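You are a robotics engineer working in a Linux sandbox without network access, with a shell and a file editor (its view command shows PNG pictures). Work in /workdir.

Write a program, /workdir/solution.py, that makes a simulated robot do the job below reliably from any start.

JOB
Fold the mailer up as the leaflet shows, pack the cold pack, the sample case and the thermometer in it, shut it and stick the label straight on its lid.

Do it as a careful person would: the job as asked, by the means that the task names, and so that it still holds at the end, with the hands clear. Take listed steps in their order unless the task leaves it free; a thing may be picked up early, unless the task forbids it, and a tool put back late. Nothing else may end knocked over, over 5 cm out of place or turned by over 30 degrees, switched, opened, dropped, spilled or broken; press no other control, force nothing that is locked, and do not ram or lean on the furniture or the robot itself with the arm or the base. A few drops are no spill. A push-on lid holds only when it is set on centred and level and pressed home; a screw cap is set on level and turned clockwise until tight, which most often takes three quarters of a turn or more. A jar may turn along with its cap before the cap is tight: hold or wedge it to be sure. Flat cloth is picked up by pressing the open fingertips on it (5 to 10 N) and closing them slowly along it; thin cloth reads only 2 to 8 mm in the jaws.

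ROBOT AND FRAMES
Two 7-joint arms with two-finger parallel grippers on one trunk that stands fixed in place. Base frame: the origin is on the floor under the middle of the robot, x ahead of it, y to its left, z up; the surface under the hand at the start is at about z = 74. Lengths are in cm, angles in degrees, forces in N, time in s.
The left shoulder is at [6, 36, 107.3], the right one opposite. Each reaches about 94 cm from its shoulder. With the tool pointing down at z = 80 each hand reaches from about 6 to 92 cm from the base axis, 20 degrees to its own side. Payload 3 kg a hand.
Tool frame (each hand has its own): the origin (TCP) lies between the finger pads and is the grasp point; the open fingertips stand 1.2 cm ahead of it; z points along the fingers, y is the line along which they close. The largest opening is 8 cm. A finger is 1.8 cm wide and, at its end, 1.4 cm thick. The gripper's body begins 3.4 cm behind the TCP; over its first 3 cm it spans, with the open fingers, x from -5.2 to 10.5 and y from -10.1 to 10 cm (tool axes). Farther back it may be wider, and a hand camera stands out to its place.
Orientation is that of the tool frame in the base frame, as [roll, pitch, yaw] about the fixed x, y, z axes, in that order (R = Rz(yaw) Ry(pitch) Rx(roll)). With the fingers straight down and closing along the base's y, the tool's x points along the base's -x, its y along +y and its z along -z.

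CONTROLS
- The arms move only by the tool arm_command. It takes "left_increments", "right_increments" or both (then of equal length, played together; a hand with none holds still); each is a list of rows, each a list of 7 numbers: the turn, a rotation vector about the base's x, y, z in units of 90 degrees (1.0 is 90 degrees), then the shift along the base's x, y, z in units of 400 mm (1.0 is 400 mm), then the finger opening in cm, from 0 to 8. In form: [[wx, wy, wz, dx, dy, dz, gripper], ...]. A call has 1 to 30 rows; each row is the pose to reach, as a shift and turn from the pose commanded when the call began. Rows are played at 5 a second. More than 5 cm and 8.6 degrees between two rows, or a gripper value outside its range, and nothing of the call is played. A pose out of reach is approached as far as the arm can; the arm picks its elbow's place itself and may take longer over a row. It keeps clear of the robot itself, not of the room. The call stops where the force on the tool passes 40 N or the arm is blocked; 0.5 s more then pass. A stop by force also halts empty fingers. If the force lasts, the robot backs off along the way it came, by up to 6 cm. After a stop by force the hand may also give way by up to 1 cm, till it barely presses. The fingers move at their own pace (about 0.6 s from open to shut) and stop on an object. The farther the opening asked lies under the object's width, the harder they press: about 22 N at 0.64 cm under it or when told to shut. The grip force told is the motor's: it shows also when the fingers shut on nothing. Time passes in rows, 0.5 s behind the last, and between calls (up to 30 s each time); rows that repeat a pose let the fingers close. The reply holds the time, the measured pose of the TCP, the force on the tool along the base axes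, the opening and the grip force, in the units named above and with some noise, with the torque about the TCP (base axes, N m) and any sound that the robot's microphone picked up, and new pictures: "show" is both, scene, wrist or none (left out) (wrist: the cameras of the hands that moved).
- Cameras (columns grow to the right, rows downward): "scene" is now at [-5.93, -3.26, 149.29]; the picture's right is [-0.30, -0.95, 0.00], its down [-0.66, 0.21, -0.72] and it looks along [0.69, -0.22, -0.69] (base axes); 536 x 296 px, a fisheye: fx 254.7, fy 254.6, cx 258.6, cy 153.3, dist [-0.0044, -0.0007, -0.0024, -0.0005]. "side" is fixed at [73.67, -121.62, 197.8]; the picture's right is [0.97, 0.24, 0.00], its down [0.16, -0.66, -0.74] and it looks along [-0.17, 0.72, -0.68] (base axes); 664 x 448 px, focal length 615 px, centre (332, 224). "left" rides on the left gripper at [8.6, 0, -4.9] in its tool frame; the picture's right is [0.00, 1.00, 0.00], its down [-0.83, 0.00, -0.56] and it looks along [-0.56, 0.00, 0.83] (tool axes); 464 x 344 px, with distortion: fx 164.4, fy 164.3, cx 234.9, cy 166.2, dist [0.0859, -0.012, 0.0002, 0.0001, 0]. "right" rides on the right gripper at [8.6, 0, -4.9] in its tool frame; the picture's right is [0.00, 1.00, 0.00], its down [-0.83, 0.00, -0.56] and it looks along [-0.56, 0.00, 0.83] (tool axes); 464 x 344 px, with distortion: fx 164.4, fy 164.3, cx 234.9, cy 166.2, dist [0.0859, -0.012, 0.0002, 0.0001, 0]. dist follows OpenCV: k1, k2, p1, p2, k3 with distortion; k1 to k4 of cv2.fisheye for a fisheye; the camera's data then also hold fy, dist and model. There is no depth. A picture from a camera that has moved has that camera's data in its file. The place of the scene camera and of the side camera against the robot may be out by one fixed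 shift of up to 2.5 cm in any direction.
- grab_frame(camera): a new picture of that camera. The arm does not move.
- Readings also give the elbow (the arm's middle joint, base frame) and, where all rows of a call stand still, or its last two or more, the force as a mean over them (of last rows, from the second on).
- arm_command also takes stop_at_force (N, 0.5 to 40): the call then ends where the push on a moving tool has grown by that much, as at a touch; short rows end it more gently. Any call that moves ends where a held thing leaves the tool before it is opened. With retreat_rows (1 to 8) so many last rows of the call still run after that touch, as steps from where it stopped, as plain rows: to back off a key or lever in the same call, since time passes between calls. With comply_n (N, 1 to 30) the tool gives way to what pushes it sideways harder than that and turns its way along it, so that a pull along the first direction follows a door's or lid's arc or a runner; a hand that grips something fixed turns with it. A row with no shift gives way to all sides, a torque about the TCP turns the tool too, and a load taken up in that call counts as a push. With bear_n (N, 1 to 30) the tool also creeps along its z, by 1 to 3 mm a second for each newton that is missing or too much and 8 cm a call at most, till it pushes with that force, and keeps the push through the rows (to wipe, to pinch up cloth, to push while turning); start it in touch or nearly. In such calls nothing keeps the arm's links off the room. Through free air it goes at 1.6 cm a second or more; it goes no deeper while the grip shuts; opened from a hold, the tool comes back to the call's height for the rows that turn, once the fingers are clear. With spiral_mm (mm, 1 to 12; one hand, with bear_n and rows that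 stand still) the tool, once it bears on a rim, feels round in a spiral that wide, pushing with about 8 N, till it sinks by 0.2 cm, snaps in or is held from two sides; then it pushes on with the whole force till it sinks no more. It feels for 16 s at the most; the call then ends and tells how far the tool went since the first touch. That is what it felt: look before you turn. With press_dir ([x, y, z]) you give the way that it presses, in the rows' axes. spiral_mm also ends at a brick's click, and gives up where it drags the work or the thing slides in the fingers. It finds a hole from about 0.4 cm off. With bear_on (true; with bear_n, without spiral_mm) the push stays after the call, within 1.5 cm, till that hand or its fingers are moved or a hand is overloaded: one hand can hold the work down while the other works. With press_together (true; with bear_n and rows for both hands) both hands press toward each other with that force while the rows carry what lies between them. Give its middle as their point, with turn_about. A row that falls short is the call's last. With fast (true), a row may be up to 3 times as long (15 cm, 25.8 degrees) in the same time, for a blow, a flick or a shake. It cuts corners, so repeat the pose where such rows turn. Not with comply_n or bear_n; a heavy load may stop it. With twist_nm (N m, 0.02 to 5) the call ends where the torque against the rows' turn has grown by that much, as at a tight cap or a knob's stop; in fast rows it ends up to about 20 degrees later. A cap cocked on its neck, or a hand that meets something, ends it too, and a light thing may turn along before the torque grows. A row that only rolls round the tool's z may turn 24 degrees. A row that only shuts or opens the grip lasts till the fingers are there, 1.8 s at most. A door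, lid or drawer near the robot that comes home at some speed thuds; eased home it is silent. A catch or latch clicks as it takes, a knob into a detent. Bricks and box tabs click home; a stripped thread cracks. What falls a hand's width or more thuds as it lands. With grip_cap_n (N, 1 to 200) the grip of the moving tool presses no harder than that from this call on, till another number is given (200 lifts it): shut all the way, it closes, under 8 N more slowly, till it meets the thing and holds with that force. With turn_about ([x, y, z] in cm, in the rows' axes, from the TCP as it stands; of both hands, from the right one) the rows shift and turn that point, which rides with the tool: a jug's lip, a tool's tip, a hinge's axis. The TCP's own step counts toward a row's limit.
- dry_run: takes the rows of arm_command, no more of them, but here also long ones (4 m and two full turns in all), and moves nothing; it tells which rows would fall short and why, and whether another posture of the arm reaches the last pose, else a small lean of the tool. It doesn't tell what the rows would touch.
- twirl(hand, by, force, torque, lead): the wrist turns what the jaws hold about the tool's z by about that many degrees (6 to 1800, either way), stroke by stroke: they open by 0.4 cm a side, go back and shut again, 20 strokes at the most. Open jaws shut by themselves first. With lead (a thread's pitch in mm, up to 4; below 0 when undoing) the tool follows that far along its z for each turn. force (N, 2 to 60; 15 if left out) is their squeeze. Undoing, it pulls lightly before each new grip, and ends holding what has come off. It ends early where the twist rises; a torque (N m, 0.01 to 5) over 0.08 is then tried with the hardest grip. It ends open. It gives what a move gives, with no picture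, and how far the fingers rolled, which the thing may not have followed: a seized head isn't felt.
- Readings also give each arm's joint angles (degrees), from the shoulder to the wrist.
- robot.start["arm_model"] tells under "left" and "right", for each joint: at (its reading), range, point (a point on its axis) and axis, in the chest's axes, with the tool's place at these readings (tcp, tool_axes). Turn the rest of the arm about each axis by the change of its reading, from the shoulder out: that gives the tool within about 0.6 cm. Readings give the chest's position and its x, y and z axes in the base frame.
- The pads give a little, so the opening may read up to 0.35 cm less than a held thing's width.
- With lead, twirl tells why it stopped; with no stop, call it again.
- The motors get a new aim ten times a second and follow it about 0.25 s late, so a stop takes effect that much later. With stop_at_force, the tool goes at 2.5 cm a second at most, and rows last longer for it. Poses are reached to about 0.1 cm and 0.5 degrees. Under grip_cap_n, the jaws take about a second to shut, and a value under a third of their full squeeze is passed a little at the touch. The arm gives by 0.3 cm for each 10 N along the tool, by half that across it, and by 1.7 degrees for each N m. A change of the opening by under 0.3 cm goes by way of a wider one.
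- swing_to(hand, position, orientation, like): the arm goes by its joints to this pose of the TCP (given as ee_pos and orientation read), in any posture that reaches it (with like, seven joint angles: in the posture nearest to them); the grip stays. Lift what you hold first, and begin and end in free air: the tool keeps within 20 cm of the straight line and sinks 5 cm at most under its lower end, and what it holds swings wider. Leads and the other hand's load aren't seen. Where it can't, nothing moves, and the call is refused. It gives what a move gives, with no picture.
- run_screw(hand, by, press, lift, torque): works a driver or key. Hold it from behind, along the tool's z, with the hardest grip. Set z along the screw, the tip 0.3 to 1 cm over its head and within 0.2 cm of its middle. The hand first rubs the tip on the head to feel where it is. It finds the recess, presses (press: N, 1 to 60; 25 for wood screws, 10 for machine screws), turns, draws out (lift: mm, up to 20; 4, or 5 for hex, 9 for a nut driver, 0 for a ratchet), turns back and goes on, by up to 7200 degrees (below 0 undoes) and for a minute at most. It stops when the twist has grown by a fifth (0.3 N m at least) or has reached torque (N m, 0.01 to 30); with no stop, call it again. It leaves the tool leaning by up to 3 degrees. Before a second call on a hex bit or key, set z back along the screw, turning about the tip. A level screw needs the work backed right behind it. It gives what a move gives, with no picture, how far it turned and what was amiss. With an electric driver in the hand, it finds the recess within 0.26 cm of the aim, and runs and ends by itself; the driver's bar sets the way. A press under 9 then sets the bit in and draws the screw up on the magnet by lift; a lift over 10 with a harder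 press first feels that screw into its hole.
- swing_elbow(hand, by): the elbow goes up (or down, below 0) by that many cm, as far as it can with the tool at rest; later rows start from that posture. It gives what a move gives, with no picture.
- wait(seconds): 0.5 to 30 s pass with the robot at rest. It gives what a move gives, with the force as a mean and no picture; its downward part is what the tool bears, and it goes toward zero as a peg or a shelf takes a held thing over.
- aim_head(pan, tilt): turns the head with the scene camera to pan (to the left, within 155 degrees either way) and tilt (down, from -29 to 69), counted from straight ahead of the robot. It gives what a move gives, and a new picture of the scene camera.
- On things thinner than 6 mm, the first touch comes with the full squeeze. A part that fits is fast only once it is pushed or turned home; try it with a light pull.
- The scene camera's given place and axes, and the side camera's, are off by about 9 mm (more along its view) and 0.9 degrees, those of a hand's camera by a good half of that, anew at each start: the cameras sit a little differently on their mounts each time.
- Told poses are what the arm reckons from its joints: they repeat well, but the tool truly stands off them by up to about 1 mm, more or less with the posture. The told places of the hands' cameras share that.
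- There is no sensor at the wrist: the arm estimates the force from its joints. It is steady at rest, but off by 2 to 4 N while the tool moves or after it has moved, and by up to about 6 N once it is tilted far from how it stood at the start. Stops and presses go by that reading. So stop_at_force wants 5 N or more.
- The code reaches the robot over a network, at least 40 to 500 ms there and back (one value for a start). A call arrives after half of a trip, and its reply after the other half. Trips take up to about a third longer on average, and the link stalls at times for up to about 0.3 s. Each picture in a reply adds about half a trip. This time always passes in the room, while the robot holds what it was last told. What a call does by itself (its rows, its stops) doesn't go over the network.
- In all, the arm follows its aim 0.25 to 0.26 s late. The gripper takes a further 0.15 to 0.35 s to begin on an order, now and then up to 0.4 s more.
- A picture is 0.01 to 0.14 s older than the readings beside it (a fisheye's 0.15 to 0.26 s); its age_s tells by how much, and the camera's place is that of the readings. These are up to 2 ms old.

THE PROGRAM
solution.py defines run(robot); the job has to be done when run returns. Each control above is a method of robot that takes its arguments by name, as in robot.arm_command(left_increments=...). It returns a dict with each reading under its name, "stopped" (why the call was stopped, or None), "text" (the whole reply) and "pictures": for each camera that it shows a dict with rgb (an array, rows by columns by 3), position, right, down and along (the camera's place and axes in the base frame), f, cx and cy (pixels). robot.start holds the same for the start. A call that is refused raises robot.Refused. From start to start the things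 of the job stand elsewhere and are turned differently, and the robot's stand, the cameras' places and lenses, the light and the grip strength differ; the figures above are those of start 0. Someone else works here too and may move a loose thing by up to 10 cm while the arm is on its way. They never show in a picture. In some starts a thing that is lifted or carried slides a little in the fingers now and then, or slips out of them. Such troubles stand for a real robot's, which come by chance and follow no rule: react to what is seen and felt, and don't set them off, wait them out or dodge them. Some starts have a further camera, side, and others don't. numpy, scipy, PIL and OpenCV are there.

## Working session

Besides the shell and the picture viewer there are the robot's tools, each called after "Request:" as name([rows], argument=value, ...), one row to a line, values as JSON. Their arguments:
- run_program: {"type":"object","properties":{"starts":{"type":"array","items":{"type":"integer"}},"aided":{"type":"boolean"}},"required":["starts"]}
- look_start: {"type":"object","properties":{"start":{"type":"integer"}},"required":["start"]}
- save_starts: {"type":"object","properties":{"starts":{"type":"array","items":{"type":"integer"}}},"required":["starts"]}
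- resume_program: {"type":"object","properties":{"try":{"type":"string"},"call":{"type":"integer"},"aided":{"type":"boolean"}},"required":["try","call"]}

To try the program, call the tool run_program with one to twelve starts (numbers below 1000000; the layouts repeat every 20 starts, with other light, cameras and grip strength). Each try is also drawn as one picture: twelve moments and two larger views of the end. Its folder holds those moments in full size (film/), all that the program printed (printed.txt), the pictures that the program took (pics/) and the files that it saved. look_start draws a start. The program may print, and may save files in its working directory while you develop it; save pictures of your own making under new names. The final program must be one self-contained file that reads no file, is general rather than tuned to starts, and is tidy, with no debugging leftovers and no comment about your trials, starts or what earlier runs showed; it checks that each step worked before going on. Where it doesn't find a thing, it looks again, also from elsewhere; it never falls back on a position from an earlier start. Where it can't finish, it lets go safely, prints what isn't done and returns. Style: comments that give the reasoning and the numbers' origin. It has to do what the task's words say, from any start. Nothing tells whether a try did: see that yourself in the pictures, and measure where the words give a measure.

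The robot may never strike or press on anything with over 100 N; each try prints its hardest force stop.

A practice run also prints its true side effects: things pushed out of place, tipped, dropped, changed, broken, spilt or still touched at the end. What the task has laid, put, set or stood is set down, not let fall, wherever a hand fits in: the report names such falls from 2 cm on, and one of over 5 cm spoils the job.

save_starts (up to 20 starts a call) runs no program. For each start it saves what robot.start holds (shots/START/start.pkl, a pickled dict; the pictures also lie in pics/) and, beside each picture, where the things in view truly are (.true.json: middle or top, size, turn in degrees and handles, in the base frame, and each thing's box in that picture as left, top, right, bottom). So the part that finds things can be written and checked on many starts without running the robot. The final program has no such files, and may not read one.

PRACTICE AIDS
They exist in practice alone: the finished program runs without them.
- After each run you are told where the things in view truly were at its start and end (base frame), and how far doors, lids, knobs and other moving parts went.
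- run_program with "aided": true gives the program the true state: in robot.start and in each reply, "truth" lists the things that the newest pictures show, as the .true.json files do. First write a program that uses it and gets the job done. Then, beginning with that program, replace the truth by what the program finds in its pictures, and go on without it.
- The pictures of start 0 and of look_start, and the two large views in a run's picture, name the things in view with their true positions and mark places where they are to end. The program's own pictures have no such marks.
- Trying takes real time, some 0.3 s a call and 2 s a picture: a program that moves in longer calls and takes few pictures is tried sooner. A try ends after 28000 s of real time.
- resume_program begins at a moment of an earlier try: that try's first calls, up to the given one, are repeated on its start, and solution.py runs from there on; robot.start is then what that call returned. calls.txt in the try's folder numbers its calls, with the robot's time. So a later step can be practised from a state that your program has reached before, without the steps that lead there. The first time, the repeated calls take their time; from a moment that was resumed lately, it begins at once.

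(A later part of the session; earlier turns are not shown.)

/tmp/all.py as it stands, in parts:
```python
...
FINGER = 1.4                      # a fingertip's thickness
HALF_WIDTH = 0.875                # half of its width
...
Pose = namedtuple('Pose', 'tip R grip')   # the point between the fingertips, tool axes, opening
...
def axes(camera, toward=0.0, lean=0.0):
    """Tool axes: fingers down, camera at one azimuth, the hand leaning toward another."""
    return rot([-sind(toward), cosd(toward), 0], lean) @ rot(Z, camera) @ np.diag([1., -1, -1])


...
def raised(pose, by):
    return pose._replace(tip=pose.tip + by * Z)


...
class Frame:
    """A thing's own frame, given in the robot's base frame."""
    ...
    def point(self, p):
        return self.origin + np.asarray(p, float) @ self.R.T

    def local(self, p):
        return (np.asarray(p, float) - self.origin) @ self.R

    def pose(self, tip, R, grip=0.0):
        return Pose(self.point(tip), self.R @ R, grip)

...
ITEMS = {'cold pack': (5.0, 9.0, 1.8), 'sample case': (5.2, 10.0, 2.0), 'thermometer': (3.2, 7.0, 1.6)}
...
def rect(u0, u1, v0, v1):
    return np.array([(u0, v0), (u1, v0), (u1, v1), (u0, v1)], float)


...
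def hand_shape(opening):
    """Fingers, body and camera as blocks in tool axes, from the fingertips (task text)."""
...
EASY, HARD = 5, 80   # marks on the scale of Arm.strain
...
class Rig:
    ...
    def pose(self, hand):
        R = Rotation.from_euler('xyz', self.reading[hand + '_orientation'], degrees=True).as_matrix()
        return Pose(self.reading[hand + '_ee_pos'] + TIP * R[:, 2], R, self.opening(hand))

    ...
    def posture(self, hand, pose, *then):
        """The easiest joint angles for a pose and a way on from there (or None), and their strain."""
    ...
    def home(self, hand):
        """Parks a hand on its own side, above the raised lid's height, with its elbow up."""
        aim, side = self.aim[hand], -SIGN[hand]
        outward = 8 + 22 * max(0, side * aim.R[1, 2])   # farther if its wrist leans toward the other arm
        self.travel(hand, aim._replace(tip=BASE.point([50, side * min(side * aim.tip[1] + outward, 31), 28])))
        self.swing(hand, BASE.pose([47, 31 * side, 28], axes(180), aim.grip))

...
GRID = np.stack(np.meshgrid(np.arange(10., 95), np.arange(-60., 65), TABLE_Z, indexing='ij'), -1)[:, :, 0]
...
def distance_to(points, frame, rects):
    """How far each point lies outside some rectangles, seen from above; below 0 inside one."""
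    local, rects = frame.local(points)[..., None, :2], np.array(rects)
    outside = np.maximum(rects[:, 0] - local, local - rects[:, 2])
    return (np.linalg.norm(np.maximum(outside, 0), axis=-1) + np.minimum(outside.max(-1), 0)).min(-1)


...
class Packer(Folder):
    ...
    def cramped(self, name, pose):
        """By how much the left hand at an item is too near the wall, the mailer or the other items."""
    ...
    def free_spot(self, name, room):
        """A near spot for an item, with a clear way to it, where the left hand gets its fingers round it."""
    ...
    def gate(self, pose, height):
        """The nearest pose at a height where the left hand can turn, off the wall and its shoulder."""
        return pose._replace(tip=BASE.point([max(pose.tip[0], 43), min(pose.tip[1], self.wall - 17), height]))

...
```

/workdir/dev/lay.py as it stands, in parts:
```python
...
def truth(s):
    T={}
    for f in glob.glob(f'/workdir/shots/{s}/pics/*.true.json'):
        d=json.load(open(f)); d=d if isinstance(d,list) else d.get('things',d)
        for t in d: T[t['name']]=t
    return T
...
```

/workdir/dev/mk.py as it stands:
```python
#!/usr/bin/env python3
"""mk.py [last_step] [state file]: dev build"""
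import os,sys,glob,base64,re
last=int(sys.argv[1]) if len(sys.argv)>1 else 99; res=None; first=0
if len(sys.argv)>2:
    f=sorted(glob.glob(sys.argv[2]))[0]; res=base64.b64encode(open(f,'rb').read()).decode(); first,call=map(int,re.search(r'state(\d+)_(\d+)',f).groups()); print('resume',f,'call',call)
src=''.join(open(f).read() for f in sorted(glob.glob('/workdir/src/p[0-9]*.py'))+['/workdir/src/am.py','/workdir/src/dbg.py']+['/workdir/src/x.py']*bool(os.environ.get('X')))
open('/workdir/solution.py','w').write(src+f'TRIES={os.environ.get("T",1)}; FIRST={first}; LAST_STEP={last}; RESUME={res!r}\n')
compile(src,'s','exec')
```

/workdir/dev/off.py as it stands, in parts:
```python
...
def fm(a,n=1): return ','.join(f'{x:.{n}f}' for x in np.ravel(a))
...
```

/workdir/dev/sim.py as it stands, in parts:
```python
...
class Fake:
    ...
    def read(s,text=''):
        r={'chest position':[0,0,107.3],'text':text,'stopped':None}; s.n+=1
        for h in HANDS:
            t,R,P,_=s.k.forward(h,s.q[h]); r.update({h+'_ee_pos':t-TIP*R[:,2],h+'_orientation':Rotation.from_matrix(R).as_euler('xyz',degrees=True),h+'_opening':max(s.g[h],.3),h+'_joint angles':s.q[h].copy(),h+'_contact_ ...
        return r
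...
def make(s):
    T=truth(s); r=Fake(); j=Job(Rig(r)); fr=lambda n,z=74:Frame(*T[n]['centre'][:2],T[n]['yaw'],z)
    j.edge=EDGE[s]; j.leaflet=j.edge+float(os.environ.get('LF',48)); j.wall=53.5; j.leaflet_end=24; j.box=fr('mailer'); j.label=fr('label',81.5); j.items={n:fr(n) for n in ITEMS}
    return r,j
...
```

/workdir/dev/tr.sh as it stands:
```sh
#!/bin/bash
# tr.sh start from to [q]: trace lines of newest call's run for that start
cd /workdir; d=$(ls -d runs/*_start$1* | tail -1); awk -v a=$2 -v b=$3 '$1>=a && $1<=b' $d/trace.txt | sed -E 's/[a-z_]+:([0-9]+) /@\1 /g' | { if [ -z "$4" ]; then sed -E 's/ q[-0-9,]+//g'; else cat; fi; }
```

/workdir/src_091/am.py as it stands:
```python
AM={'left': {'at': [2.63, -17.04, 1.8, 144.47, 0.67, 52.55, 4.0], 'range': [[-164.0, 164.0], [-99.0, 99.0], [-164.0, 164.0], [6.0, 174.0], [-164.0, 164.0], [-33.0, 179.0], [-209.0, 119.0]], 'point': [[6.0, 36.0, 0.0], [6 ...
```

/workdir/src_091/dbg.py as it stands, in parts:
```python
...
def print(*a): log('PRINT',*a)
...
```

```bash
cd /workdir; dev/tr.sh 107 441 520 q | cut -c1-95; dev/tr.sh 105 32 82 | cut -c1-65
```

```text
443 @1744 @958 l:48.36,29.99,103.42 f-1,0,2 o7.96 q-7,121,3,88,6 r:45.23,-22.05,99.12 f1,-2,2 o
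445 @1647 @1624 l:43.27,35.85,90.99 f2,-0,3 o7.96 q-3,150,-32,55,104 r:45.22,-22.06,99.12 f0,-2
446 @1647 @1624 l:31.22,49.23,84.20 f2,-1,4 o7.96 q-10,170,-63,36,108 r:45.24,-22.08,99.12 f-2,
448 @1660 @1649 l:31.21,49.26,81.20 f1,0,3 o0.0 q-11,167,-70,32,116 r:45.24,-22.07,99.11 f-1,-2
449 @1660 @1649 l:31.29,49.29,81.22 f0,0,2 o0.0 q-11,167,-70,32,116 r:45.24,-22.08,99.12 f-1,-3
450 @1660 @1649 l:31.30,49.29,81.22 f0,0,2 o0.0 q-11,167,-70,32,116 r:45.24,-22.08,99.12 f-0,-4
451 @1660 @1649 l:31.30,49.29,81.22 f0,0,3 o0.0 q-11,167,-70,32,116 r:45.24,-22.08,99.12 f-0,-4
452 @1660 @1649 l:31.30,49.29,81.22 f0,0,3 o0.0 q-11,167,-70,32,116 r:45.24,-22.08,99.12 f0,-3,
453 @1660 @1649 l:31.30,49.29,81.22 f0,0,3 o0.0 q-11,167,-70,32,116 r:45.24,-22.08,99.12 f0,-3,
454 @1660 @1649 l:31.30,49.29,81.22 f0,0,2 o0.0 q-11,167,-70,32,116 r:45.24,-22.08,99.12 f-0,-3
455 @1660 @1649 l:31.30,49.29,81.22 f0,0,2 o0.0 q-11,167,-70,32,116 r:45.24,-22.08,99.12 f-0,-4
457 @1660 @1649 l:31.32,49.25,81.21 f-1,1,2 o0.0 q-86,172,-29,14,88 r:45.23,-22.08,99.12 f1,-2,
458 @1660 @1649 l:31.31,49.26,81.20 f-1,1,2 o0.0 q-86,172,-29,14,88 r:45.24,-22.08,99.12 f0,-2,
459 @1660 @1649 l:31.32,49.26,81.20 f-1,1,2 o0.0 q-86,172,-29,14,88 r:45.24,-22.08,99.12 f0,-2,
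460 @1660 @1649 l:31.32,49.26,81.20 f-1,1,2 o0.0 q-86,172,-29,14,88 r:45.24,-22.08,99.12 f0,-2,
461 @1660 @1649 l:31.30,49.26,78.16 f0,-0,4 o0.0 q-68,170,-28,7,91 r:45.23,-22.06,99.12 f0,-3,2
462 @1660 @1649 l:31.28,49.27,77.83 f1,-0,3 o0.0 q-67,170,-28,6,91 r:45.24,-22.07,99.13 f1,-0,3
463 @1660 @1649 l:31.26,49.12,77.83 f2,0,4 o0.0 q-67,170,-28,6,91 r:45.24,-22.08,99.12 f-0,-2,2
468  l:31.27,49.11,77.83 f1,-0,7 o0.0 q-67,170,-28,6,91 r:49.85,-29.99,103.19 f1,-2,3 o8.0 q-9,
469  l:31.25,49.12,77.85 f2,0,3 o0.0 q-67,170,-28,6,91 r:47.02,-30.93,103.19 f-2,-1,2 o8.0 q2,1
470  l:31.27,49.11,77.83 f0,-2,13 o0.0 q-66,171,-23,5,88 r:47.03,-30.93,103.17 f1,-1,1 o8.0 q2,
471  l:31.26,49.12,77.82 f-0,-2,12 o0.0 q-64,171,-12,5,80 r:47.01,-30.91,103.19 f-1,-1,2 o8.0 q
472  l:31.25,49.12,77.83 f-1,0,9 o0.0 q-63,172,-5,4,75 r:47.02,-30.94,103.18 f1,-1,2 o8.0 q2,14
473  l:31.25,49.11,77.82 f-2,-3,20 o0.0 q-61,172,1,4,71 r:47.01,-30.93,103.18 f0,-1,2 o8.0 q2,1
474  l:31.24,49.11,77.83 f1,1,5 o0.0 q-60,171,9,4,66 r:47.01,-30.93,103.18 f1,0,0 o8.0 q2,146,1
475  l:31.29,49.18,77.82 f2,0,8 o0.0 q-53,169,43,8,42 r:47.01,-30.93,103.18 f-0,-1,-0 o8.0 q2,1
476  l:31.27,49.14,77.82 f2,1,6 o0.0 q-53,169,43,8,42 r:47.00,-30.93,103.19 f-0,-0,0 o8.0 q2,14
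477  l:31.29,49.15,77.82 f1,-1,11 o0.0 q-53,167,53,10,34 r:47.01,-30.93,103.18 f-0,-0,0 o8.0 q2
478  l:31.29,49.15,77.82 f0,-2,12 o0.0 q-53,167,53,10,34 r:47.01,-30.92,103.19 f0,-1,0 o8.0 q2,
479  l:31.29,49.14,77.82 f1,-2,12 o0.0 q-53,167,53,10,34 r:47.01,-30.92,103.19 f-0,-1,1 o8.0 q2
480  l:31.30,49.14,77.82 f2,1,7 o0.0 q-54,166,62,14,29 r:47.01,-30.92,103.19 f-0,-0,0 o8.0 q2,1
481  l:32.46,45.90,83.91 f2,1,1 o0.0 q-80,170,48,32,40 r:47.03,-30.90,103.18 f2,-1,1 o8.0 q2,14
482  l:21.09,43.20,79.28 f1,1,2 o0.0 q-62,168,13,47,48 r:47.02,-30.91,103.19 f0,-0,0 o8.0 q2,14
483 @1738 @1183 l:21.10,43.28,79.30 f1,1,4 o0.0 q-62,168,13,47,48 r:45.13,-22.06,99.12 f1,-2,3 
485 @1744 @958 l:21.27,42.95,79.18 f-0,1,3 o0.0 q-62,168,13,47,48 r:45.14,-22.10,99.13 f1,-0,3 
490  l:21.25,43.01,79.23 f1,2,2 o0.0 q-62,168,13,47,48 r:45.13,-22.03,99.13 f-1,-1,3 o8.0 q-3,1
491  l:21.26,43.00,79.23 f2,1,2 o0.0 q-62,168,13,47,48 r:49.85,-30.14,103.19 f0,0,-0 o8.0 q-11,
492  l:21.25,43.01,79.23 f0,1,2 o0.0 q-62,168,13,47,48 r:46.98,-30.92,103.23 f2,-2,3 o8.0 q3,14
493  l:25.81,40.05,83.60 f0,2,1 o0.0 q-77,162,8,61,51 r:46.99,-30.92,103.21 f1,-1,4 o8.0 q3,147
494  l:25.83,40.01,86.72 f1,1,0 o0.0 q-92,163,5,66,50 r:47.00,-30.91,103.20 f1,-1,1 o8.0 q3,147
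495  l:25.88,40.07,96.75 f1,-0,1 o0.0 q4,160,-18,89,67 r:46.97,-30.93,103.22 f-1,-1,3 o8.0 q3,1
496  l:25.89,40.06,96.73 f1,-0,1 o0.0 q4,160,-18,89,67 r:46.98,-30.92,103.21 f0,-0,3 o8.0 q3,14
497  l:50.78,30.57,102.81 f1,1,2 o0.0 q8,104,-16,108,69 r:46.95,-30.91,103.24 f2,1,2 o8.0 q3,14
498  l:47.05,31.08,103.24 f2,0,2 o0.0 q3,146,2,54,6 r:46.99,-30.92,103.21 f0,0,2 o8.0 q3,147,1,
499 @1738 @1183 l:47.05,31.08,103.22 f2,0,3 o0.0 q3,146,1,54,6 r:45.16,-21.92,99.13 f-0,-2,2 o8
501 @1744 @958 l:48.42,30.08,103.39 f1,0,2 o7.98 q2,121,3,88,5 r:45.16,-21.94,99.14 f-0,0,2 o8.
503 @1647 @1624 l:43.27,35.98,91.05 f2,-1,4 o7.98 q6,150,-31,55,102 r:45.18,-21.95,99.13 f-2,-1
504 @1647 @1624 l:30.58,49.94,84.23 f2,0,3 o7.98 q-12,171,-65,35,108 r:45.18,-21.95,99.13 f-2,-
506 @1660 @1649 l:30.64,49.84,81.22 f1,1,3 o0.0 q-12,168,-72,32,116 r:45.16,-21.95,99.15 f-0,-0
507 @1660 @1649 l:30.65,49.87,81.20 f2,2,4 o0.0 q-12,168,-73,32,116 r:45.18,-21.95,99.13 f-1,-0
508 @1660 @1649 l:30.65,49.87,81.20 f2,2,3 o0.0 q-12,168,-73,32,116 r:45.18,-21.96,99.13 f-1,-0
509 @1660 @1649 l:30.65,49.86,81.20 f2,2,4 o0.0 q-12,168,-73,32,116 r:45.18,-21.95,99.13 f-1,-1
510 @1660 @1649 l:30.65,49.87,81.20 f2,1,4 o0.0 q-12,168,-73,32,116 r:45.18,-21.95,99.13 f-1,-1
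511 @1660 @1649 l:30.65,49.86,81.20 f2,1,4 o0.0 q-12,168,-73,32,116 r:45.18,-21.95,99.13 f-0,-1
512 @1660 @1649 l:30.65,49.87,81.20 f1,1,4 o0.0 q-12,168,-73,32,116 r:45.18,-21.95,99.13 f-0,-1
513 @1660 @1649 l:30.65,49.87,81.20 f1,0,4 o0.0 q-12,168,-73,32,116 r:45.18,-21.96,99.13 f-0,-1
514 @1660 @1649 l:30.65,49.87,81.20 f2,0,4 o0.0 q-12,168,-73,32,116 r:45.18,-21.95,99.13 f-1,-1
515 @1660 @1649 l:30.65,49.87,81.20 f2,0,4 o0.0 q-12,168,-73,32,116 r:45.18,-21.95,99.13 f-1,-2
519 @1660 @1649 l:30.68,49.93,80.11 f1,-0,3 o0.0 q-28,167,-75,29,119 r:45.20,-21.97,99.12 f1,-0
32 @920 l:46.98,30.97,103.18 f1,-0,0 o8.0 r:47.01,-31.06,103.21 f
33 @1661 @1624 l:48.01,35.65,91.16 f2,0,-0 o8.0 r:47.02,-31.02,10
34 @1661 @1624 l:48.04,35.62,81.67 f-0,1,-1 o8.0 r:47.02,-31.02,1
36 @1709 @1664 l:47.87,35.80,75.68 f-1,-0,1 o7.2 r:47.00,-31.03,1
37 @1709 @1665 l:47.87,35.80,75.67 f-0,-0,0 o4.94 r:47.02,-31.02,
38 @1712 l:47.89,35.79,78.65 f1,1,-2 o4.94 r:47.04,-31.01,103.21 
39 @1712 l:48.00,36.06,78.61 f0,0,-2 o4.94 r:47.01,-31.02,103.21 
40 @1712 l:48.01,35.99,76.70 f-0,1,-1 o4.94 r:47.00,-31.02,103.22
41 @1714 l:48.01,36.02,75.65 f1,-0,-1 o4.94 r:47.03,-31.02,103.21
42 @1715 @1680 l:48.00,36.04,75.71 f-0,1,-0 o6.55 r:47.02,-31.02,
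43 @1717 @1635 l:47.97,36.05,79.20 f1,-0,-1 o6.55 r:47.01,-31.01,
44 @1717 @1636 l:47.96,35.97,87.25 f1,1,-0 o6.55 r:47.03,-31.02,1
45 @1624 @1636 l:47.93,36.02,91.23 f-1,1,-2 o6.55 r:47.02,-31.02,
46 @1647 @1624 l:43.59,31.91,91.04 f0,-3,1 o6.55 r:46.98,-31.02,1
47 @1647 @1624 l:37.24,31.95,83.90 f1,-2,2 o8.0 r:47.00,-31.01,10
49 @1660 @1649 l:37.66,31.91,77.86 f2,-3,1 o0.0 r:47.00,-31.01,10
50 @1660 @1649 l:37.71,31.92,77.51 f1,-4,1 o0.0 r:47.00,-31.01,10
51 @1660 @1649 l:37.73,31.83,77.51 f1,-2,4 o0.0 r:47.00,-31.01,10
52 @1660 @1649 l:37.70,31.83,77.51 f2,-3,4 o0.0 r:47.00,-31.02,10
53 @1660 @1649 l:37.70,31.83,77.51 f1,-3,6 o0.0 r:47.00,-31.02,10
54 @1660 @1650 l:43.69,29.56,77.51 f-2,-0,9 o0.0 r:46.99,-31.02,1
55 @1660 @1651 l:43.72,29.56,82.04 f2,-2,0 o0.0 r:47.02,-31.01,10
56 @1661 @1624 l:40.98,29.94,81.66 f0,1,-0 o7.98 r:47.03,-31.03,1
58 @1709 @1664 l:40.46,29.91,75.67 f-0,0,0 o7.38 r:47.03,-31.04,1
59 @1709 @1665 l:40.37,29.91,75.59 f0,0,-1 o5.14 r:47.04,-31.04,1
60 @1712 l:40.37,29.95,78.55 f1,0,-2 o5.14 r:47.06,-31.04,103.19 
61 @1712 l:40.97,29.96,78.71 f-1,1,-2 o5.14 r:47.04,-31.04,103.20
62 @1712 l:40.94,29.98,76.65 f0,-0,-1 o5.14 r:47.03,-31.05,103.20
63 @1714 l:40.98,29.96,75.67 f0,1,0 o5.14 r:47.04,-31.04,103.20 f
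64 @1715 @1680 l:40.99,29.96,75.67 f0,1,1 o6.74 r:47.04,-31.04,10
65 @1717 @1635 l:40.99,30.00,79.25 f0,0,-0 o6.74 r:47.06,-31.05,1
66 @1717 @1636 l:42.92,29.97,87.18 f0,0,-1 o6.74 r:47.06,-31.04,1
67 @1624 @1636 l:42.94,29.99,91.12 f-0,1,-2 o6.74 r:47.07,-31.04,
68 @1661 @1624 l:57.39,29.03,91.19 f1,-1,1 o6.74 r:47.05,-31.05,1
69 @1661 @1624 l:57.46,29.03,81.75 f-1,-0,-1 o8.0 r:47.05,-31.05,
71 @1709 @1664 l:57.71,28.90,75.69 f0,0,-1 o5.4 r:47.04,-31.04,10
72 @1709 @1665 l:57.70,28.91,75.72 f0,0,-1 o3.1 r:47.04,-31.04,10
73 @1712 l:57.72,28.94,78.71 f-1,1,-1 o3.1 r:47.06,-31.03,103.19 
74 @1712 l:61.01,38.01,78.77 f0,1,-0 o3.1 r:47.05,-31.05,103.19 f
75 @1712 l:60.98,38.03,76.74 f0,-0,0 o3.1 r:47.04,-31.04,103.19 f
76 @1714 l:61.00,38.03,75.81 f1,-0,-1 o3.1 r:47.04,-31.04,103.19 
77 @1715 @1680 l:61.00,38.03,75.82 f1,-0,-1 o4.7 r:47.04,-31.04,1
78 @1717 @1635 l:61.00,38.00,79.23 f0,0,-1 o4.7 r:47.03,-31.04,10
79 @1717 @1636 l:60.94,36.54,87.19 f1,-0,-1 o4.7 r:47.05,-31.04,1
80 @1718 l:50.02,31.02,103.16 f2,1,-2 o4.7 r:47.07,-31.03,103.18 
81 @1718 l:46.97,31.02,103.25 f1,-0,-0 o4.7 r:47.04,-31.04,103.19
82 @1312 l:47.00,31.00,103.22 f0,0,-1 o4.7 r:24.76,-10.47,91.23 f
```

```bash
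cd /workdir; sed -n 1,116p src/p0_geo.py; cat dev/sim.py | head -90; cat dev/sa.sh; cat dev/items.py
```

```text
"""Fold a roll-end mailer, pack it, shut it and label it, with two arms and their hand cameras.

Lengths are in cm, angles in degrees, forces in N. Most poses are written in the mailer's own
frame: u to its right, v to its back (the lid's side), z up from the table, with the origin under
the middle of its floor. Azimuths in that frame: 0 right, 90 back, 180 left, -90 front.

Every place comes from the pictures: a model of each thing is fitted to its outline. The numbers in
the poses follow from the panels' sizes (blank_panels) and the hand's (hand_shape): a fingertip is
on the card where it has the longest lever, and the rest of the hand stays about 1 cm clear.
"""
import itertools
from collections import namedtuple
from contextlib import suppress

import cv2
import numpy as np
from scipy.optimize import least_squares
from scipy.spatial.distance import cdist
from scipy.spatial.transform import Rotation

# ------------------------------------------------------------------------------------ geometry

HANDS = ('left', 'right')
OTHER = {'left': 'right', 'right': 'left'}
SIGN = {'left': -1, 'right': 1}   # the sign of u on that hand's side
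TABLE_Z = 74.0                    # from the task's text
TIP = 1.2                         # the fingertips stand this far ahead of the TCP
FINGER = 1.4                      # a fingertip's thickness
HALF_WIDTH = 0.875                # half of its width
X, Y, Z = np.eye(3)

Pose = namedtuple('Pose', 'tip R grip')   # the point between the fingertips, tool axes, opening


class Failed(Exception):
    """A step did not work. It may be tried again after a fresh look."""


def sind(a):
    return np.sin(np.radians(a))


def cosd(a):
    return np.cos(np.radians(a))


def unit(a):
    return np.array([cosd(a), sind(a)])


def wrap(a, period=360):
    return (a + period / 2) % period - period / 2


def rot(axis, angle):
    x, y, z = axis
    k = np.array([[0, -z, y], [z, 0, -x], [-y, x, 0]])
    return np.eye(3) + sind(angle) * k + (1 - cosd(angle)) * k @ k


def turn_between(a, b):
    """The rotation vector (degrees) that takes axes a to axes b."""
    return Rotation.from_matrix(b @ a.T).as_rotvec(degrees=True)


def axes(camera, toward=0.0, lean=0.0):
    """Tool axes: fingers down, camera at one azimuth, the hand leaning toward another."""
    return rot([-sind(toward), cosd(toward), 0], lean) @ rot(Z, camera) @ np.diag([1., -1, -1])


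def mirrored(hand, camera, toward=0.0, lean=0.0):
    """axes() as written for the right hand, mirrored for the left one."""
    if hand == 'left':
        camera, toward = 180 - camera, 180 - toward
    return axes(camera, toward, lean)


def raised(pose, by):
    return pose._replace(tip=pose.tip + by * Z)


def low_corner(R):
    """How far the lowest corner of the shut fingertips lies under their middle."""
    return HALF_WIDTH * abs(R[2, 0]) + FINGER * abs(R[2, 1])


class Frame:
    """A thing's own frame, given in the robot's base frame."""

    def __init__(self, x, y, yaw, z=TABLE_Z):
        self.origin = np.array([x, y, z], float)
        self.yaw = float(yaw)
        self.R = rot(Z, yaw)

    def place(self):
        return np.array([*self.origin[:2], self.yaw])

    def point(self, p):
        return self.origin + np.asarray(p, float) @ self.R.T

    def local(self, p):
        return (np.asarray(p, float) - self.origin) @ self.R

    def pose(self, tip, R, grip=0.0):
        return Pose(self.point(tip), self.R @ R, grip)

    def hinged(self, v, angle, z=0.0):
        """This frame turned about the line along u through (v, z); above 0 its back goes up."""
        frame = Frame(0, 0, self.yaw)
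        frame.R = self.R @ rot(X, angle)
        frame.origin = self.point([0, v, z]) - frame.R @ [0, v, z]
        return frame


BASE = Frame(0, 0, 0)

"""sim.py layouts...: whole job on a kinematic stand-in, reports elbow / limit / arm-arm trouble"""
from off import *
from lay import truth
import traceback
EDGE=[29,22,36,21,22,22,37,22,22,34,24,22,21,29,32,28,21,32,24,33]
def segd(a,b):
    A=np.concatenate([np.linspace(p,q,8) for p,q in zip(a,a[1:])]); B=np.concatenate([np.linspace(p,q,8) for p,q in zip(b,b[1:])])
    return np.linalg.norm(A[:,None]-B,axis=-1).min()
class Fake:
    class Refused(Exception): pass
    def __init__(s):
        s.q={h:np.array(AM[h]['at'],float) for h in HANDS}; s.g={h:8 for h in HANDS}; s.notes={}; s.n=0; s.shifts={}
        s.A={h:Arm(h,{'arm_model':AM,'chest position':[0,0,107.3]}) for h in HANDS}; s.k=Dummy(); s.k.forward=lambda h,q:s.A[h].forward(q)
        s.start={**s.read(),'arm_model':AM}
    def read(s,text=''):
        r={'chest position':[0,0,107.3],'text':text,'stopped':None}; s.n+=1
        for h in HANDS:
            t,R,P,_=s.k.forward(h,s.q[h]); r.update({h+'_ee_pos':t-TIP*R[:,2],h+'_orientation':Rotation.from_matrix(R).as_euler('xyz',degrees=True),h+'_opening':max(s.g[h],.3),h+'_joint angles':s.q[h].copy(),h+'_contact_force':[0,0,0],h+'_elbow':P[3]})
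        return r
    def where(s):
        fr=[f for f in traceback.extract_stack() if f.filename=='/tmp/all.py' and any(f.name in vars(c) for c in(Scene,Folder,Packer,Labeller))]
        return ' '.join(f'{f.name}:{f.lineno}' for f in ([fr[0],fr[-1]] if len(fr)>1 else fr))
    def note(s,kind,val):
        k=(s.where(),kind); s.notes[k]=max(s.notes.get(k,-99),val)
    def check(s,h):
        q=s.q[h]; L={g:s.k.forward(g,s.q[g]) for g in HANDS}; P=L[h][2]; lo,hi=np.transpose(AM[h]['range']); m=np.minimum(q-lo,hi-q)
        if abs(P[3,1])>(41 if h=='left' else 43): s.note(h[0]+' ELBOW',abs(P[3,1]))
        if h=='left' and s.A[h].line(q)[3:,1].max()>46: s.note('wrist',s.A[h].line(q)[3:,1].max())
        if np.hypot(P[3,0]+6,P[3,1])<18: s.note(h[0]+' neck',-np.hypot(P[3,0]+6,P[3,1]))
        if m.min()<4: s.note(f'{h[0]} q{m.argmin()+1}',-m.min())
        l=s.A[h].line(q); d=cdist(l,s.A[OTHER[h]].line(s.q[OTHER[h]])).min()
        if d<NEAR: s.note('near',-d)
        d=cdist(l[:2],l[4:]).min()
        if d<14.5: s.note(h[0]+' own',-d)
        if abs(q[2])>90 and os.environ.get("TW"): s.note(h[0]+' twist',abs(q[2]))
    def arm_command(s,**k):
        hs=[h for h in HANDS if h+'_increments' in k]; st={h:s.k.forward(h,s.q[h]) for h in hs}
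        for i in range(len(k[hs[0]+'_increments'])):
            for h in hs:
                row=np.array(k[h+'_increments'][i]); t0,R0=st[h][:2]; R=Rotation.from_rotvec(row[:3]*90,degrees=True).as_matrix()@R0; t=t0-TIP*R0[:,2]+40*row[3:6]+TIP*R[:,2]; s.g[h]=row[6]
                lo,hi=np.transpose(AM[h]['range']); q=q0=s.q[h]
                for it in range(40):
                    a,b,P,A=s.k.forward(h,q); e=np.r_[t-a,turn_between(b,R)]
                    if abs(e).max()<.02: break
                    d=np.linalg.pinv(A)@e; q=np.clip(q+d/max(1,abs(d).max()/10),lo,hi)
                s.q[h]=q
                if abs(q-q0).max()>.5: s.check(h)
                if abs(q-q0).max()>45: s.note(h[0]+' jump',abs(q-q0).max())
                if abs(e).max()>.5: s.note(h[0]+' REACH',abs(e).max()); return s.read(h+' hand out of reach')
        return s.read()
    def swing_to(s,hand,position,orientation,like):
        R=Rotation.from_euler('xyz',orientation,degrees=True).as_matrix(); p=Pose(position+TIP*R[:,2],R,0)
        q=s.A[hand].solve(np.array(like),p)
        if q is None or (q<s.A[hand].low).any() or (q>s.A[hand].high).any(): s.note('REFUSED',1); raise s.Refused('no way')
        q0=s.q[hand]; t0=s.k.forward(hand,q0)[0]
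        if np.linalg.norm(t0-p.tip)<.1: s.shifts[s.where()]=s.shifts.get(s.where(),0)+np.linalg.norm(q-q0)
        for f in np.linspace(.1,1,10): s.q[hand]=q0+f*(q-q0); s.check(hand)
        return s.read()
NEAR=float(os.environ.get('NEAR',13))
Rig.look=lambda s,h:None
def touch(s,h,d,f=5): s.shift(h,-Z*d/3); return s.aim[h].tip[2]-74
Rig.touch=touch
def force(s,h):
    f=sys._getframe(1)
    if f.f_code.co_name=='stroke' and f.f_locals.get('v',-99)>-12.3: return -10*f.f_locals['box'].R[:,1]
    if f.f_code.co_name=='press' and 'share' in f.f_locals: return f.f_locals['force']*f.f_locals['share']*Z
    return np.zeros(3)
Rig.force=force
def getc(s):
    if sys._getframe(1).f_code.co_name!='play': s._c+=.3
    return s._c
Rig.clicks=property(getc,lambda s,v:setattr(s,'_c',v))
Scene.see_box=lambda *a:True
Scene.spot_item=Packer.feel_item=lambda *a:True
Scene.find_item=lambda s,n:s.rig.look_at('left',BASE.point([46,30,0]),180,30,38)
_p=Folder.pinch; Folder.pinch=lambda s,h,p,t:_p(s,h,p,.3)
import off; off.fit_block=lambda v,m,size,frame,reach:(frame,1)
def li(s): s.rig.look_at('left',s.box.point([0,0,2]),s.box.yaw-90,22,34); return 1
Packer.look_inside=li; Packer.in_box=lambda s,n,w:li(s)
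def ins(s,hover): s.rig.look_at('left',hover.point(-3*Z),15,0,36); return 0,0,0
Labeller.inspect=ins
def survey(s):
    rig=s.rig
    for h in HANDS: rig.home(h)
    for h in HANDS[::-1]:
        k=SIGN[h]; rig.look_at(h,BASE.point([48,-10*k,0]),180,30,48)
        for t,p in ((-40,10),(90,15),(160,5)): rig.look_at(h,s.box.point(6*Y),180+k*t,p,35)
        rig.home(h)
    rig.look_at('left',BASE.point([46,30,0]),180,30,42); s.see_label()
    for h in HANDS: rig.home(h)
#!/bin/bash
cd /workdir/dev; SH=1 ./simall.sh > /tmp/o.txt; grep -v shift: /tmp/o.txt; grep ' shift ' /tmp/s.txt | awk '{t[$1]+=$NF; u[$2]+=$NF/20} END{for(k in t) printf "%s=%d ",k,t[k]; print ""; for(k in u) if(u[k]>15) printf "%s=%d ",k,u[k]}'; date +%T
from off import *
import re
N=bad=miss=0
for f in sorted(glob.glob('/workdir/runs/%s/log.txt'%sys.argv[1])):
    r=f.split('/')[-2]; L=open(f).read(); seen=set()
    for m in re.finditer(r'  k(\d+) item \S+ (\S+?),(\S+?),\S+ err (\S+?),(\S+?),',L):
        k=int(m[1]); v=K(r,k); j=job(v); p=np.array([float(m[2])-float(m[4]),float(m[3])-float(m[5])])
        n=min((n for n in ITEMS if n in v.T),key=lambda n:np.linalg.norm(v.T[n]['centre'][:2]-p))
        if j.edge is None:
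            j.edge,j.leaflet,j.wall,j.leaflet_end=map(float,re.search(r'table (\S+) (\S+) (\S+) (\S+)',L).groups()); j.items={o:tf(v,o) for o in list(ITEMS)[:list(ITEMS).index(n)] if o in v.T}
        near=v.position[2]<100
        ok=j.spot_item(n,v,distance_to(GRID,j.items[n],footprint(ITEMS[n]))<5) if near else j.spot_item(n,v); N+=1
        if not ok: miss+=1; print(r,k,n,'near'*int(near),'miss'); continue
        t=tf(v,n); e=[*t.local(j.items[n].origin)[:2],wrap(j.items[n].yaw-t.yaw,180)]
        if max(abs(np.array(e))/[.6,.7,7])>1: bad+=1; print(r,k,n,'near'*int(near),fm(e))
print(N,'miss',miss,'bad',bad)
```

```bash
cd /workdir; sed -n 91,140p dev/sim.py; cat dev/lay.py; cd dev; python3 - <<'E'
from lay import truth
for i in range(20):
    T=truth(i); print(i,*[f"{n[:4]} {T[n]['centre'][0]:.0f},{T[n]['centre'][1]:.0f},{T[n]['yaw']:.0f}" for n in('cold pack','sample case','thermometer','mailer','label') if n in T],sep=' | ')
E
python3 -c "
exec(open('/workdir/src/am.py').read()); print(AM['left']['range'])"
```

```text
Scene.survey=survey
def make(s):
    T=truth(s); r=Fake(); j=Job(Rig(r)); fr=lambda n,z=74:Frame(*T[n]['centre'][:2],T[n]['yaw'],z)
    j.edge=EDGE[s]; j.leaflet=j.edge+float(os.environ.get('LF',48)); j.wall=53.5; j.leaflet_end=24; j.box=fr('mailer'); j.label=fr('label',81.5); j.items={n:fr(n) for n in ITEMS}
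    return r,j
if __name__=='__main__':
  for s in map(int,sys.argv[1:]):
    r,j=make(s); t=time.time()
    for name,step,*a in steps(j):
        try: step(*a)
        except (Failed,r.Refused) as e: print(s,'FAIL',name,e,*[f'{f.name}:{f.lineno}' for f in traceback.extract_tb(e.__traceback__)[1:]]); break
    print(f'# {s} calls {r.n} {time.time()-t:.0f}s')
    for (w,k),v in r.notes.items(): print(s,w,k,f'{abs(v):.1f}')
    for w,v in r.shifts.items():
        if os.environ.get('SH'): print(s,w,'shift',f'{v:.0f}')
import json,glob,numpy as np,cv2
import model as M
def truth(s):
    T={}
    for f in glob.glob(f'/workdir/shots/{s}/pics/*.true.json'):
        d=json.load(open(f)); d=d if isinstance(d,list) else d.get('things',d)
        for t in d: T[t['name']]=t
    return T
if __name__=='__main__':
    import cam
    ims=[]
    for s in range(20):
        f=sorted(glob.glob(f'/workdir/shots/{s}/pics/*scene.png'))[0]
        im=cam.ortho(cam.load(f),(0,0),-90,(-56,60),(10,95),74,.4)[:,:,::-1].copy()
        im=np.clip(im*(130/im.mean()),0,255).astype('u1')
        px=lambda P:np.round(np.c_[(56-P[:,1])/.4,(95-P[:,0])/.4]).astype('i4')
        T=truth(s)
        for n,t in T.items():
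            if n in('cold pack','sample case','thermometer','label','mailer'):
                a=np.radians(t['yaw']); R=np.array([[np.cos(a),-np.sin(a)],[np.sin(a),np.cos(a)]]); c=np.array(t['centre'][:2])
                polys=[np.array(p[3]) for p in M.PAN.values()] if n=='mailer' else [np.array([(-1,-1),(1,-1),(1,1),(-1,1)])*np.array(t['size'][:2])/2]
                for p in polys: cv2.polylines(im,[px(p@R.T+c)],True,(0,255,255) if n=='mailer' else (0,0,255))
        cv2.putText(im,str(s),(5,20),0,.7,(255,255,255),2); ims.append(im)
    cv2.imwrite('/workdir/pics/lay.png',np.vstack([np.hstack(ims[i:i+5]) for i in range(0,20,5)]))
0 | cold 60,40,-135 | samp 46,45,-59 | ther 54,23,170 | mail 50,4,162 | labe 50,-37,-69
1 | cold 60,34,33 | samp 40,28,-10 | ther 44,44,95 | mail 40,-2,-118 | labe 51,-34,-114
2 | cold 57,34,95 | samp 69,26,-29 | ther 68,41,145 | mail 53,-2,-90 | labe 60,-30,-124
3 | cold 58,27,-149 | samp 40,41,-103 | ther 39,21,-99 | mail 53,-7,91 | labe 35,-35,-125
4 | cold 61,26,-154 | samp 43,44,91 | ther 42,27,145 | mail 38,-4,-112 | labe 57,-38,-80
5 | cold 48,36,-144 | samp 34,32,-101 | ther 58,29,-161 | mail 37,-1,-85 | labe 61,-25,-81
6 | cold 64,28,-93 | samp 44,35,-151 | ther 54,38,-82 | mail 52,-4,-109 | labe 64,-34,-110
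7 | cold 56,30,17 | samp 29,49,-103 | ther 27,38,59 | mail 34,-4,-101 | labe 35,-35,-88
8 | cold 34,32,127 | samp 51,38,-67 | ther 44,47,-26 | mail 38,-4,-78 | labe 60,-28,-61
9 | cold 74,22,-68 | samp 62,32,-71 | ther 43,40,-149 | mail 52,-3,-85 | labe 50,-41,-92
10 | cold 55,37,100 | samp 38,40,101 | ther 56,26,-95 | mail 38,-3,-74 | labe 48,-35,-103
11 | cold 44,33,166 | samp 35,39,-167 | ther 26,40,-44 | mail 38,6,-60 | labe 32,-35,-129
12 | cold 48,34,38 | samp 39,44,85 | ther 50,47,38 | mail 39,4,-113 | labe 62,-31,-80
13 | cold 42,36,172 | samp 30,25,161 | ther 53,39,-133 | mail 44,6,-85 | labe 48,-39,-97
14 | cold 53,35,-168 | samp 60,22,-105 | ther 62,43,110 | mail 48,1,-91 | labe 47,-37,-74
15 | cold 60,37,39 | samp 65,24,-110 | ther 42,34,-122 | mail 43,4,-105 | labe 48,-34,-84
16 | cold 47,39,95 | samp 30,34,149 | ther 28,22,90 | mail 38,-1,-99 | labe 32,-32,-129
17 | cold 68,25,178 | samp 54,25,3 | ther 58,44,-56 | mail 48,-1,-70 | labe 54,-39,-79
18 | cold 38,47,113 | samp 56,30,134 | ther 37,34,62 | mail 40,3,-88 | labe 60,-27,-114
19 | cold 71,38,-28 | samp 60,30,37 | ther 45,44,-53 | mail 50,7,-84 | labe 62,-24,-95
[[-164.0, 164.0], [-99.0, 99.0], [-164.0, 164.0], [6.0, 174.0], [-164.0, 164.0], [-33.0, 179.0], [-209.0, 119.0]]
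```

```bash
cd /workdir/dev; cat > t.py <<'E'
from sim import *
r,j=make(7); rig=j.rig
j.box=Frame(48,-3,-90); j.locked={'x':1}
j.folds.update({n:90 for n in j.folds if n not in('lid','tuck','left wing','right wing')})
j.items.pop('cold pack')
rig.home('left'); rig.home('right')
name='sample case'
item,(width,length,height)=j.items[name],ITEMS[name]
spot=j.free_spot(name,distance_to(GRID,j.box,[rect(-22,22,-9,14)])); print(spot)
lead=np.clip(item.local(spot)[1],2-length/2,length/2-2); contact=item.point([0,lead,height+.4]); print(contact)
out=[]; t0=time.time()
part=int(sys.argv[1])
fam=[(t+c,t,l) for l in(30,40,50,58) for t in(-80,-70,-60,-50,-40) for c in(180,165,150,135,0,-15,-30,-45)]
for cam,tw,l in fam[part::2]:
    R=axes(cam,tw,l); pose=Pose(contact+R@(np.sign(R[2].round(2))*[HALF_WIDTH,FINGER,0]),R,0)
    body=pose.tip+np.concatenate(hand_shape(0)[:3])@R.T
    cr=j.cramped(name,pose)
    if cr>.4 or body[:,2].min()<76.5: continue
    way=j.gate(pose,16),raised(pose,6),pose,pose._replace(tip=pose.tip+spot-item.origin)
    q,s=rig.posture('left',*way)
    q1,s1=rig.posture('left',pose)
    out.append((s+HARD*cr,cam,tw,l,round(cr,2),round(body[:,2].min()-74,1),round(53.5-body[:,1].max(),1),round(s1),q1 if q1 is None else fm(q1,0)))
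for o in sorted(out,key=lambda o:o[0])[:14]: print(*o)
print(time.time()-t0,len(out))
E
python3 t.py 0 & python3 t.py 1 > /tmp/b.txt; wait; cat /tmp/b.txt
```

```text
[41. 40. 74.]
[32.02311019 48.62514684 76.4       ]
5.392348063862379 110 -70 50 0 3.6 1.8 5 6,17,-10,158,-68,49,-8
7.277295614296244 100 -80 50 0 3.6 2.0 6 85,55,-53,167,26,14,-75
21.808813289295415 120 -60 50 0.22 3.6 1.3 4 6,18,-10,156,-58,51,-10
37.88461574786059 -90 -60 30 0 3.7 1.9 8 73,40,-59,167,45,18,58
87.25007104796893 -80 -80 30 0.15 3.2 1.4 10 15,11,-35,164,-86,23,-195
inf -100 -70 30 0 3.7 1.5 9 73,42,-55,168,57,13,43
3.156301736831665 6
[41. 40. 74.]
[32.02311019 48.62514684 76.4       ]
8.222463801764038 -95 -50 30 0 2.9 1.8 6 31,13,-47,164,-44,26,111
79.83430292442306 -85 -70 30 0 3.3 1.8 9 76,44,-55,167,62,15,55
inf -95 -80 30 0 3.3 2.4 12 19,30,-7,157,103,-25,-4
1.4132251739501953 3
```

```bash
cd /workdir/dev; cat > t.py <<'E'
from sim import *
r,j=make(7); rig=j.rig
j.box=Frame(48,-3,-90); j.locked={'x':1}
j.folds.update({n:90 for n in j.folds if n not in('lid','tuck','left wing','right wing')})
j.items={}
rig.home('left'); rig.home('right')
name='thermometer'
fam=[(90,-70,30),(-110,-70,30),(-90,-55,30),(0,0,30),(110,-70,50),(115,-65,55),(100,-80,50),(90,-90,45),(140,-40,45),(180,0,40)]
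print('      ',*fam)
for x in (24,27,30,35,42,55,70)[int(sys.argv[1])::2]:
  for y in (25,35,41,45,48,50):
    contact=np.array([x,y,76.]); stroke=np.array([np.clip(x,41,66)-x,min(y,40)-y,0]); row=[]
    for a in fam:
        R=axes(*a); pose=Pose(contact+R@(np.sign(R[2].round(2))*[HALF_WIDTH,FINGER,0]),R,0)
        cr=j.cramped(name,pose)
        if cr>1: row.append('w'); continue
        q,s=rig.posture('left',j.gate(pose,16),raised(pose,6),pose,pose._replace(tip=pose.tip+stroke))
        row.append(f'{s+HARD*cr:.0f}')
    print(x,y,*[f'{a:>14}' for a in row])
E
python3 t.py 0 > /tmp/a.txt & python3 t.py 1 > /tmp/b.txt; wait; cat /tmp/a.txt /tmp/b.txt | sort -n | uniq | sed 's/      / /g'
```

```text
  (90, -70, 30) (-110, -70, 30) (-90, -55, 30) (0, 0, 30) (110, -70, 50) (115, -65, 55) (100, -80, 50) (90, -90, 45) (140, -40, 45) (180, 0, 40)
24 25   77  inf  inf   28    1    1    2    2    0    0
24 35  inf  inf  inf  101   19    2   64  inf    1    1
24 41  inf  inf  inf  117  106   20  inf  inf   12    2
24 45  inf  inf  inf    w  inf   46  inf  inf   15    w
24 48    w  inf  inf    w  inf   56  inf  inf    w    w
24 50    w    w    w    w    w   84  inf    w    w    w
27 25   14   28   17    0    1    1    2    2    0    0
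27 35  inf  inf  149   18    2    2    6   96    1    0
27 41  inf  inf  inf   10   14    3   67  inf    1    1
27 45  inf  inf  inf    w   32    4  112  inf    2    w
27 48    w  inf  inf    w   36    5  128  inf    w    w
27 50    w    w    w    w    w   33  194    w    w    w
30 25    1   27   17    0    1    1    2    2    0    0
30 35   79  145   59    0    2    2    3   16    1    0
30 41  141  inf  106    1    3    3    5   79    1    1
30 45  182  inf  inf    w    5    4   14  112    2    w
30 48    w  216  inf    w    6    4   17  107    w    w
30 50    w    w    w    w    w   33   86    w    w    w
35 25    1   63   13    0    1    1    2    2    0    0
35 35    3   85   26    0    2    2    3    5    1    0
35 41    4   13   29    1    3    2    4    7    1    1
35 45   48   13  inf    w    4    3    6    8    1    w
35 48    w   80  inf    w    5    4    7    9    w    w
35 50    w    w    w    w    w   32   77    w    w    w
42 25    1    7   11    0    1    1    2    2    0    0
42 35    2    3   57    0    2    2    3    5    1    0
42 41    3    5   44    1    3    2    4    6    1    1
42 45   46    6   30    w    3    3    5    7    1    w
42 48    w   77   14    w    4    3    6    8    w    w
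42 50    w    w    w    w    w   31   75    w    w    w
55 25    1    1   47    0    1   52    2    2   79    0
55 35    1    1    6    0    2    2    3    3    0    0
55 41    2    2    2    1    2    2    3    4    1    0
55 45   44    2    3    w    3    2    4    5    1    w
55 48    w   73    1    w    3    2    4    5    w    w
55 50    w    w    w    w    w   30   73    w    w    w
70 25    1    1    0    0    1    1    1    2  inf    0
70 35    1    1    1    0    1    1    2    2    0    0
70 41    1    1    1    0    2    2    2    3    1    1
70 45   43    1    1    w    2    2    2    3    1    w
70 48    w   72    1    w    2    2    2    3    w    w
70 50    w    w    w    w    w   30   72    w    w    w
```

```bash
cd /workdir; grep -n -B6 -A12 'peel_label' runs/092_start104/log.txt | cut -c1-200 | head -50; grep -n 'fold_back_wall' runs/092_start104/log.txt | cut -c1-200; grep 'table' runs/092_start104/log.txt; ls runs/092_start104/fail*
```

```text
135-  k84r 1.00 47,1,-89 err -0.2,-0.1,-0.3
136-  k85r 1.00 47,1,-89 err -0.2,-0.0,-0.2
137-  k86l 1.00 47,1,-89 err 0.0,0.0,0.3 L=88 T=89
138-== 18 lay the label on call 554 t=1010
139-  k87l 1.00 47,1,-89 err 0.0,0.0,0.3
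140-  k88 paper 0.93 57,-38,281 err -0.1,0.1,0.7
141:   TEXT 563 lay_label:1923 peel_label:1877 stopped in row 3 (right hand): the force on the tool passed its limit at 40 N (the readings are from after the stop); the commanded pose is now the measu
142:FAIL Failed('the arm stopped: stopped in row 3 (right hand): the force on the tool passed its limit at 40 N (the readings are from after the stop); the commanded pose is now the measured one') lay
143-  truth BW=89 FW=84 LBE=90 LFE=90 LIW=95 LLW=90 LOW=90 LWT=84 L=91 RBE=90 RFE=90 RIW=92 RLW=92 ROW=90 RWT=88 TF=88 [46.9, 0.8, 74.1] -89.0
144-PRINT A try to lay the label on failed: the arm stopped: stopped in row 3 (right hand): the force on the tool passed its limit at 40 N (the readings are from after the stop); the commanded pose is
145-== 18 lay the label on call 573 t=1044
146-  fit 0.2,1.0,-0.2,7.8 1.0
147-  k89l 0.95 47.1,0.7,-88.4 F=85/84 B=87/89 L=85/91 T=89/88
148-  inspect 0.2,1.0,-0.2 [48.8, -0.8, 87.5] -89.0 hold 0.0,0.0,-45.0
149-== 19 press the label on call 588 t=1078
150-  k90l 0.99 46.9,0.8,-88.6 L=95/92
151-  k91 paper 1.00 47,-1,-88 err 0.1,-0.1,0.2
152-  k92l 0.99 46.9,0.9,-88.6 L=95/93
153-  k93 paper 1.00 47,-1,-88 err 0.1,-0.1,-0.1
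154-== 20 take the hands away call 622 t=1134
32:   TEXT 124 fold_back_wall:1380 stopped in row 2 (right hand): the force on the tool passed its limit at 40 N (the readings are from after the stop); the commanded pose is now the measured one
33:FAIL Failed('the arm stopped: stopped in row 2 (right hand): the force on the tool passed its limit at 40 N (the readings are from after the stop); the commanded pose is now the measured one') fold
  table 25.5 74.5 53.5 23.0 label 57.3,-37.9,280.6 mount -0.3,-0.6,0.1,-0.3,0.1,0.6 0.1,0.0,0.1,0.0,0.3,0.3
runs/092_start104/fail124_side.png
runs/092_start104/fail125_scene.png
runs/092_start104/fail126_left.png
runs/092_start104/fail127_right.png
runs/092_start104/fail563_side.png
runs/092_start104/fail564_scene.png
runs/092_start104/fail565_left.png
runs/092_start104/fail566_right.png
```

```bash
cd /workdir; T=5 dev/mk.py >/dev/null; sed -n 1870,1880p solution.py; cp solution_091.py solution.py; dev/tr.sh 104 556 575 q | sed -E 's/ l:.* r:/ r:/'; dev/tr.sh 104 116 126 q | cut -c1-170; python3 -c "
import cv2,numpy as np
a=[cv2.imread(f'runs/092_start104/'+n) for n in ('fail563_side.png','fail564_scene.png','fail566_right.png','fail124_side.png','fail125_scene.png','fail127_right.png')]
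ims=[cv2.resize(i,(600,420)) for i in a]
cv2.imwrite('pics/m.png',np.vstack([np.hstack(ims[i:i+3]) for i in range(0,len(ims),3)]))
"
```

```text
            self.hold = (0, 0, turn)
            return abs(turn) + rig.posture('right', *way_in(), astride(0, 0, 8))[1]
        self.see_label()
        self.hold = (0, 0, min((-45, -54, -62, -70), key=strain))
        rig.swing('right', *way_in())
        rig.move('right', *way_in(), step=1)
        rig.move('right', astride(1.2, 2.5, 0.2), rest=3)
        rig.move('right', astride(1.2, 0, 0.6), rest=3)
        rig.move('right', *[self.label_pose(self.label, *spot) for spot in
                            ((-3.25, 1.8), (-2.95, 2.8), (-2.45, 4.8), (-2.25, 7.8))], step=0.3)
        rig.draw_back('right', 8)
556 @1923 @1860 r:57.32,-24.78,94.37 f-0,-1,-0 o8.0 q4,107,4,80,-171
557 @1923 @1860 r:57.32,-24.77,94.38 f-1,-2,1 o8.0 q4,107,4,80,-171
558 @1872 @978 r:60.67,-37.91,96.94 f-0,-2,0 o8.0 q-1,98,-1,88,-2
560 @1923 @1874 r:46.48,-33.27,93.19 f0,-2,1 o8.0 q7,162,-100,52,26
561 @1923 @1875 r:53.37,-37.72,82.84 f1,-0,1 o4.99 q-1,146,-118,53,42
562 @1923 @1876 r:53.14,-37.77,83.03 f-4,-2,1 o2.53 q-1,147,-118,53,42
563 @1923 @1877 r:53.17,-37.74,83.80 f0,-1,1 o0.02 q-1,147,-118,53,41
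568  r:53.15,-37.71,83.80 f-1,0,2 o0.02 q-1,147,-118,53,41
569  r:53.21,-37.76,83.81 f0,-1,2 o0.02 q-1,147,-118,53,41
570  r:48.73,-33.51,86.99 f1,-1,-1 o0.02 q4,155,-108,55,37
571  r:48.76,-33.56,96.44 f-1,-1,-1 o0.02 q3,159,-98,50,20
572  r:49.21,-30.27,102.49 f-2,0,-0 o0.02 q6,157,-85,52,7
573  r:47.01,-31.00,103.16 f-1,-3,-0 o0.02 q1,147,1,54,6
574 @1927 r:45.31,0.14,91.05 f-1,-1,0 o0.02 q29,114,-66,90,26
575 @1928 @1888 r:45.32,0.12,91.07 f-1,-1,1 o0.02 q29,114,-66,90,26
116 @1284 @1276 l:46.96,31.03,103.23 f1,2,-1 o7.98 q2,147,1,54,6 r:34.95,-3.49,79.06 f-1,-3,7 o0.28 q5,148,-42,13,-6
117 @1285 @1183 l:43.15,15.96,99.14 f1,2,-0 o7.98 q-3,156,15,33,-50 r:34.95,-3.49,79.05 f-1,-3,6 o0.28 q5,148,-42,13,-6
119 @1379 l:60.69,3.96,76.38 f1,2,0 o0.0 q-0,104,46,39,-99 r:34.95,-3.48,79.05 f-2,-2,7 o0.28 q5,148,-42,13,-6
120 @1379 l:60.70,3.99,75.98 f3,1,3 o0.0 q-0,104,46,39,-99 r:34.95,-3.48,79.06 f0,-1,1 o0.28 q5,148,-42,13,-6
121 @1379 l:60.76,3.97,75.93 f1,2,5 o0.0 q-0,104,46,39,-99 r:34.99,-3.47,79.09 f1,0,2 o0.28 q5,148,-42,13,-6
122 @1379 l:60.75,3.97,75.84 f0,2,8 o0.0 q-0,104,46,39,-99 r:34.98,-3.47,79.09 f2,0,1 o0.28 q5,148,-42,13,-5
123 @1379 l:60.75,3.96,75.79 f-0,3,10 o0.0 q-0,104,46,39,-99 r:34.98,-3.47,79.09 f1,-1,1 o0.28 q5,148,-42,13,-5
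124 @1380 l:60.76,3.95,75.94 f0,2,4 o0.0 q-0,104,46,39,-99 r:34.97,-3.46,79.08 f0,-1,1 o0.28 q4,148,-42,13,-5
```

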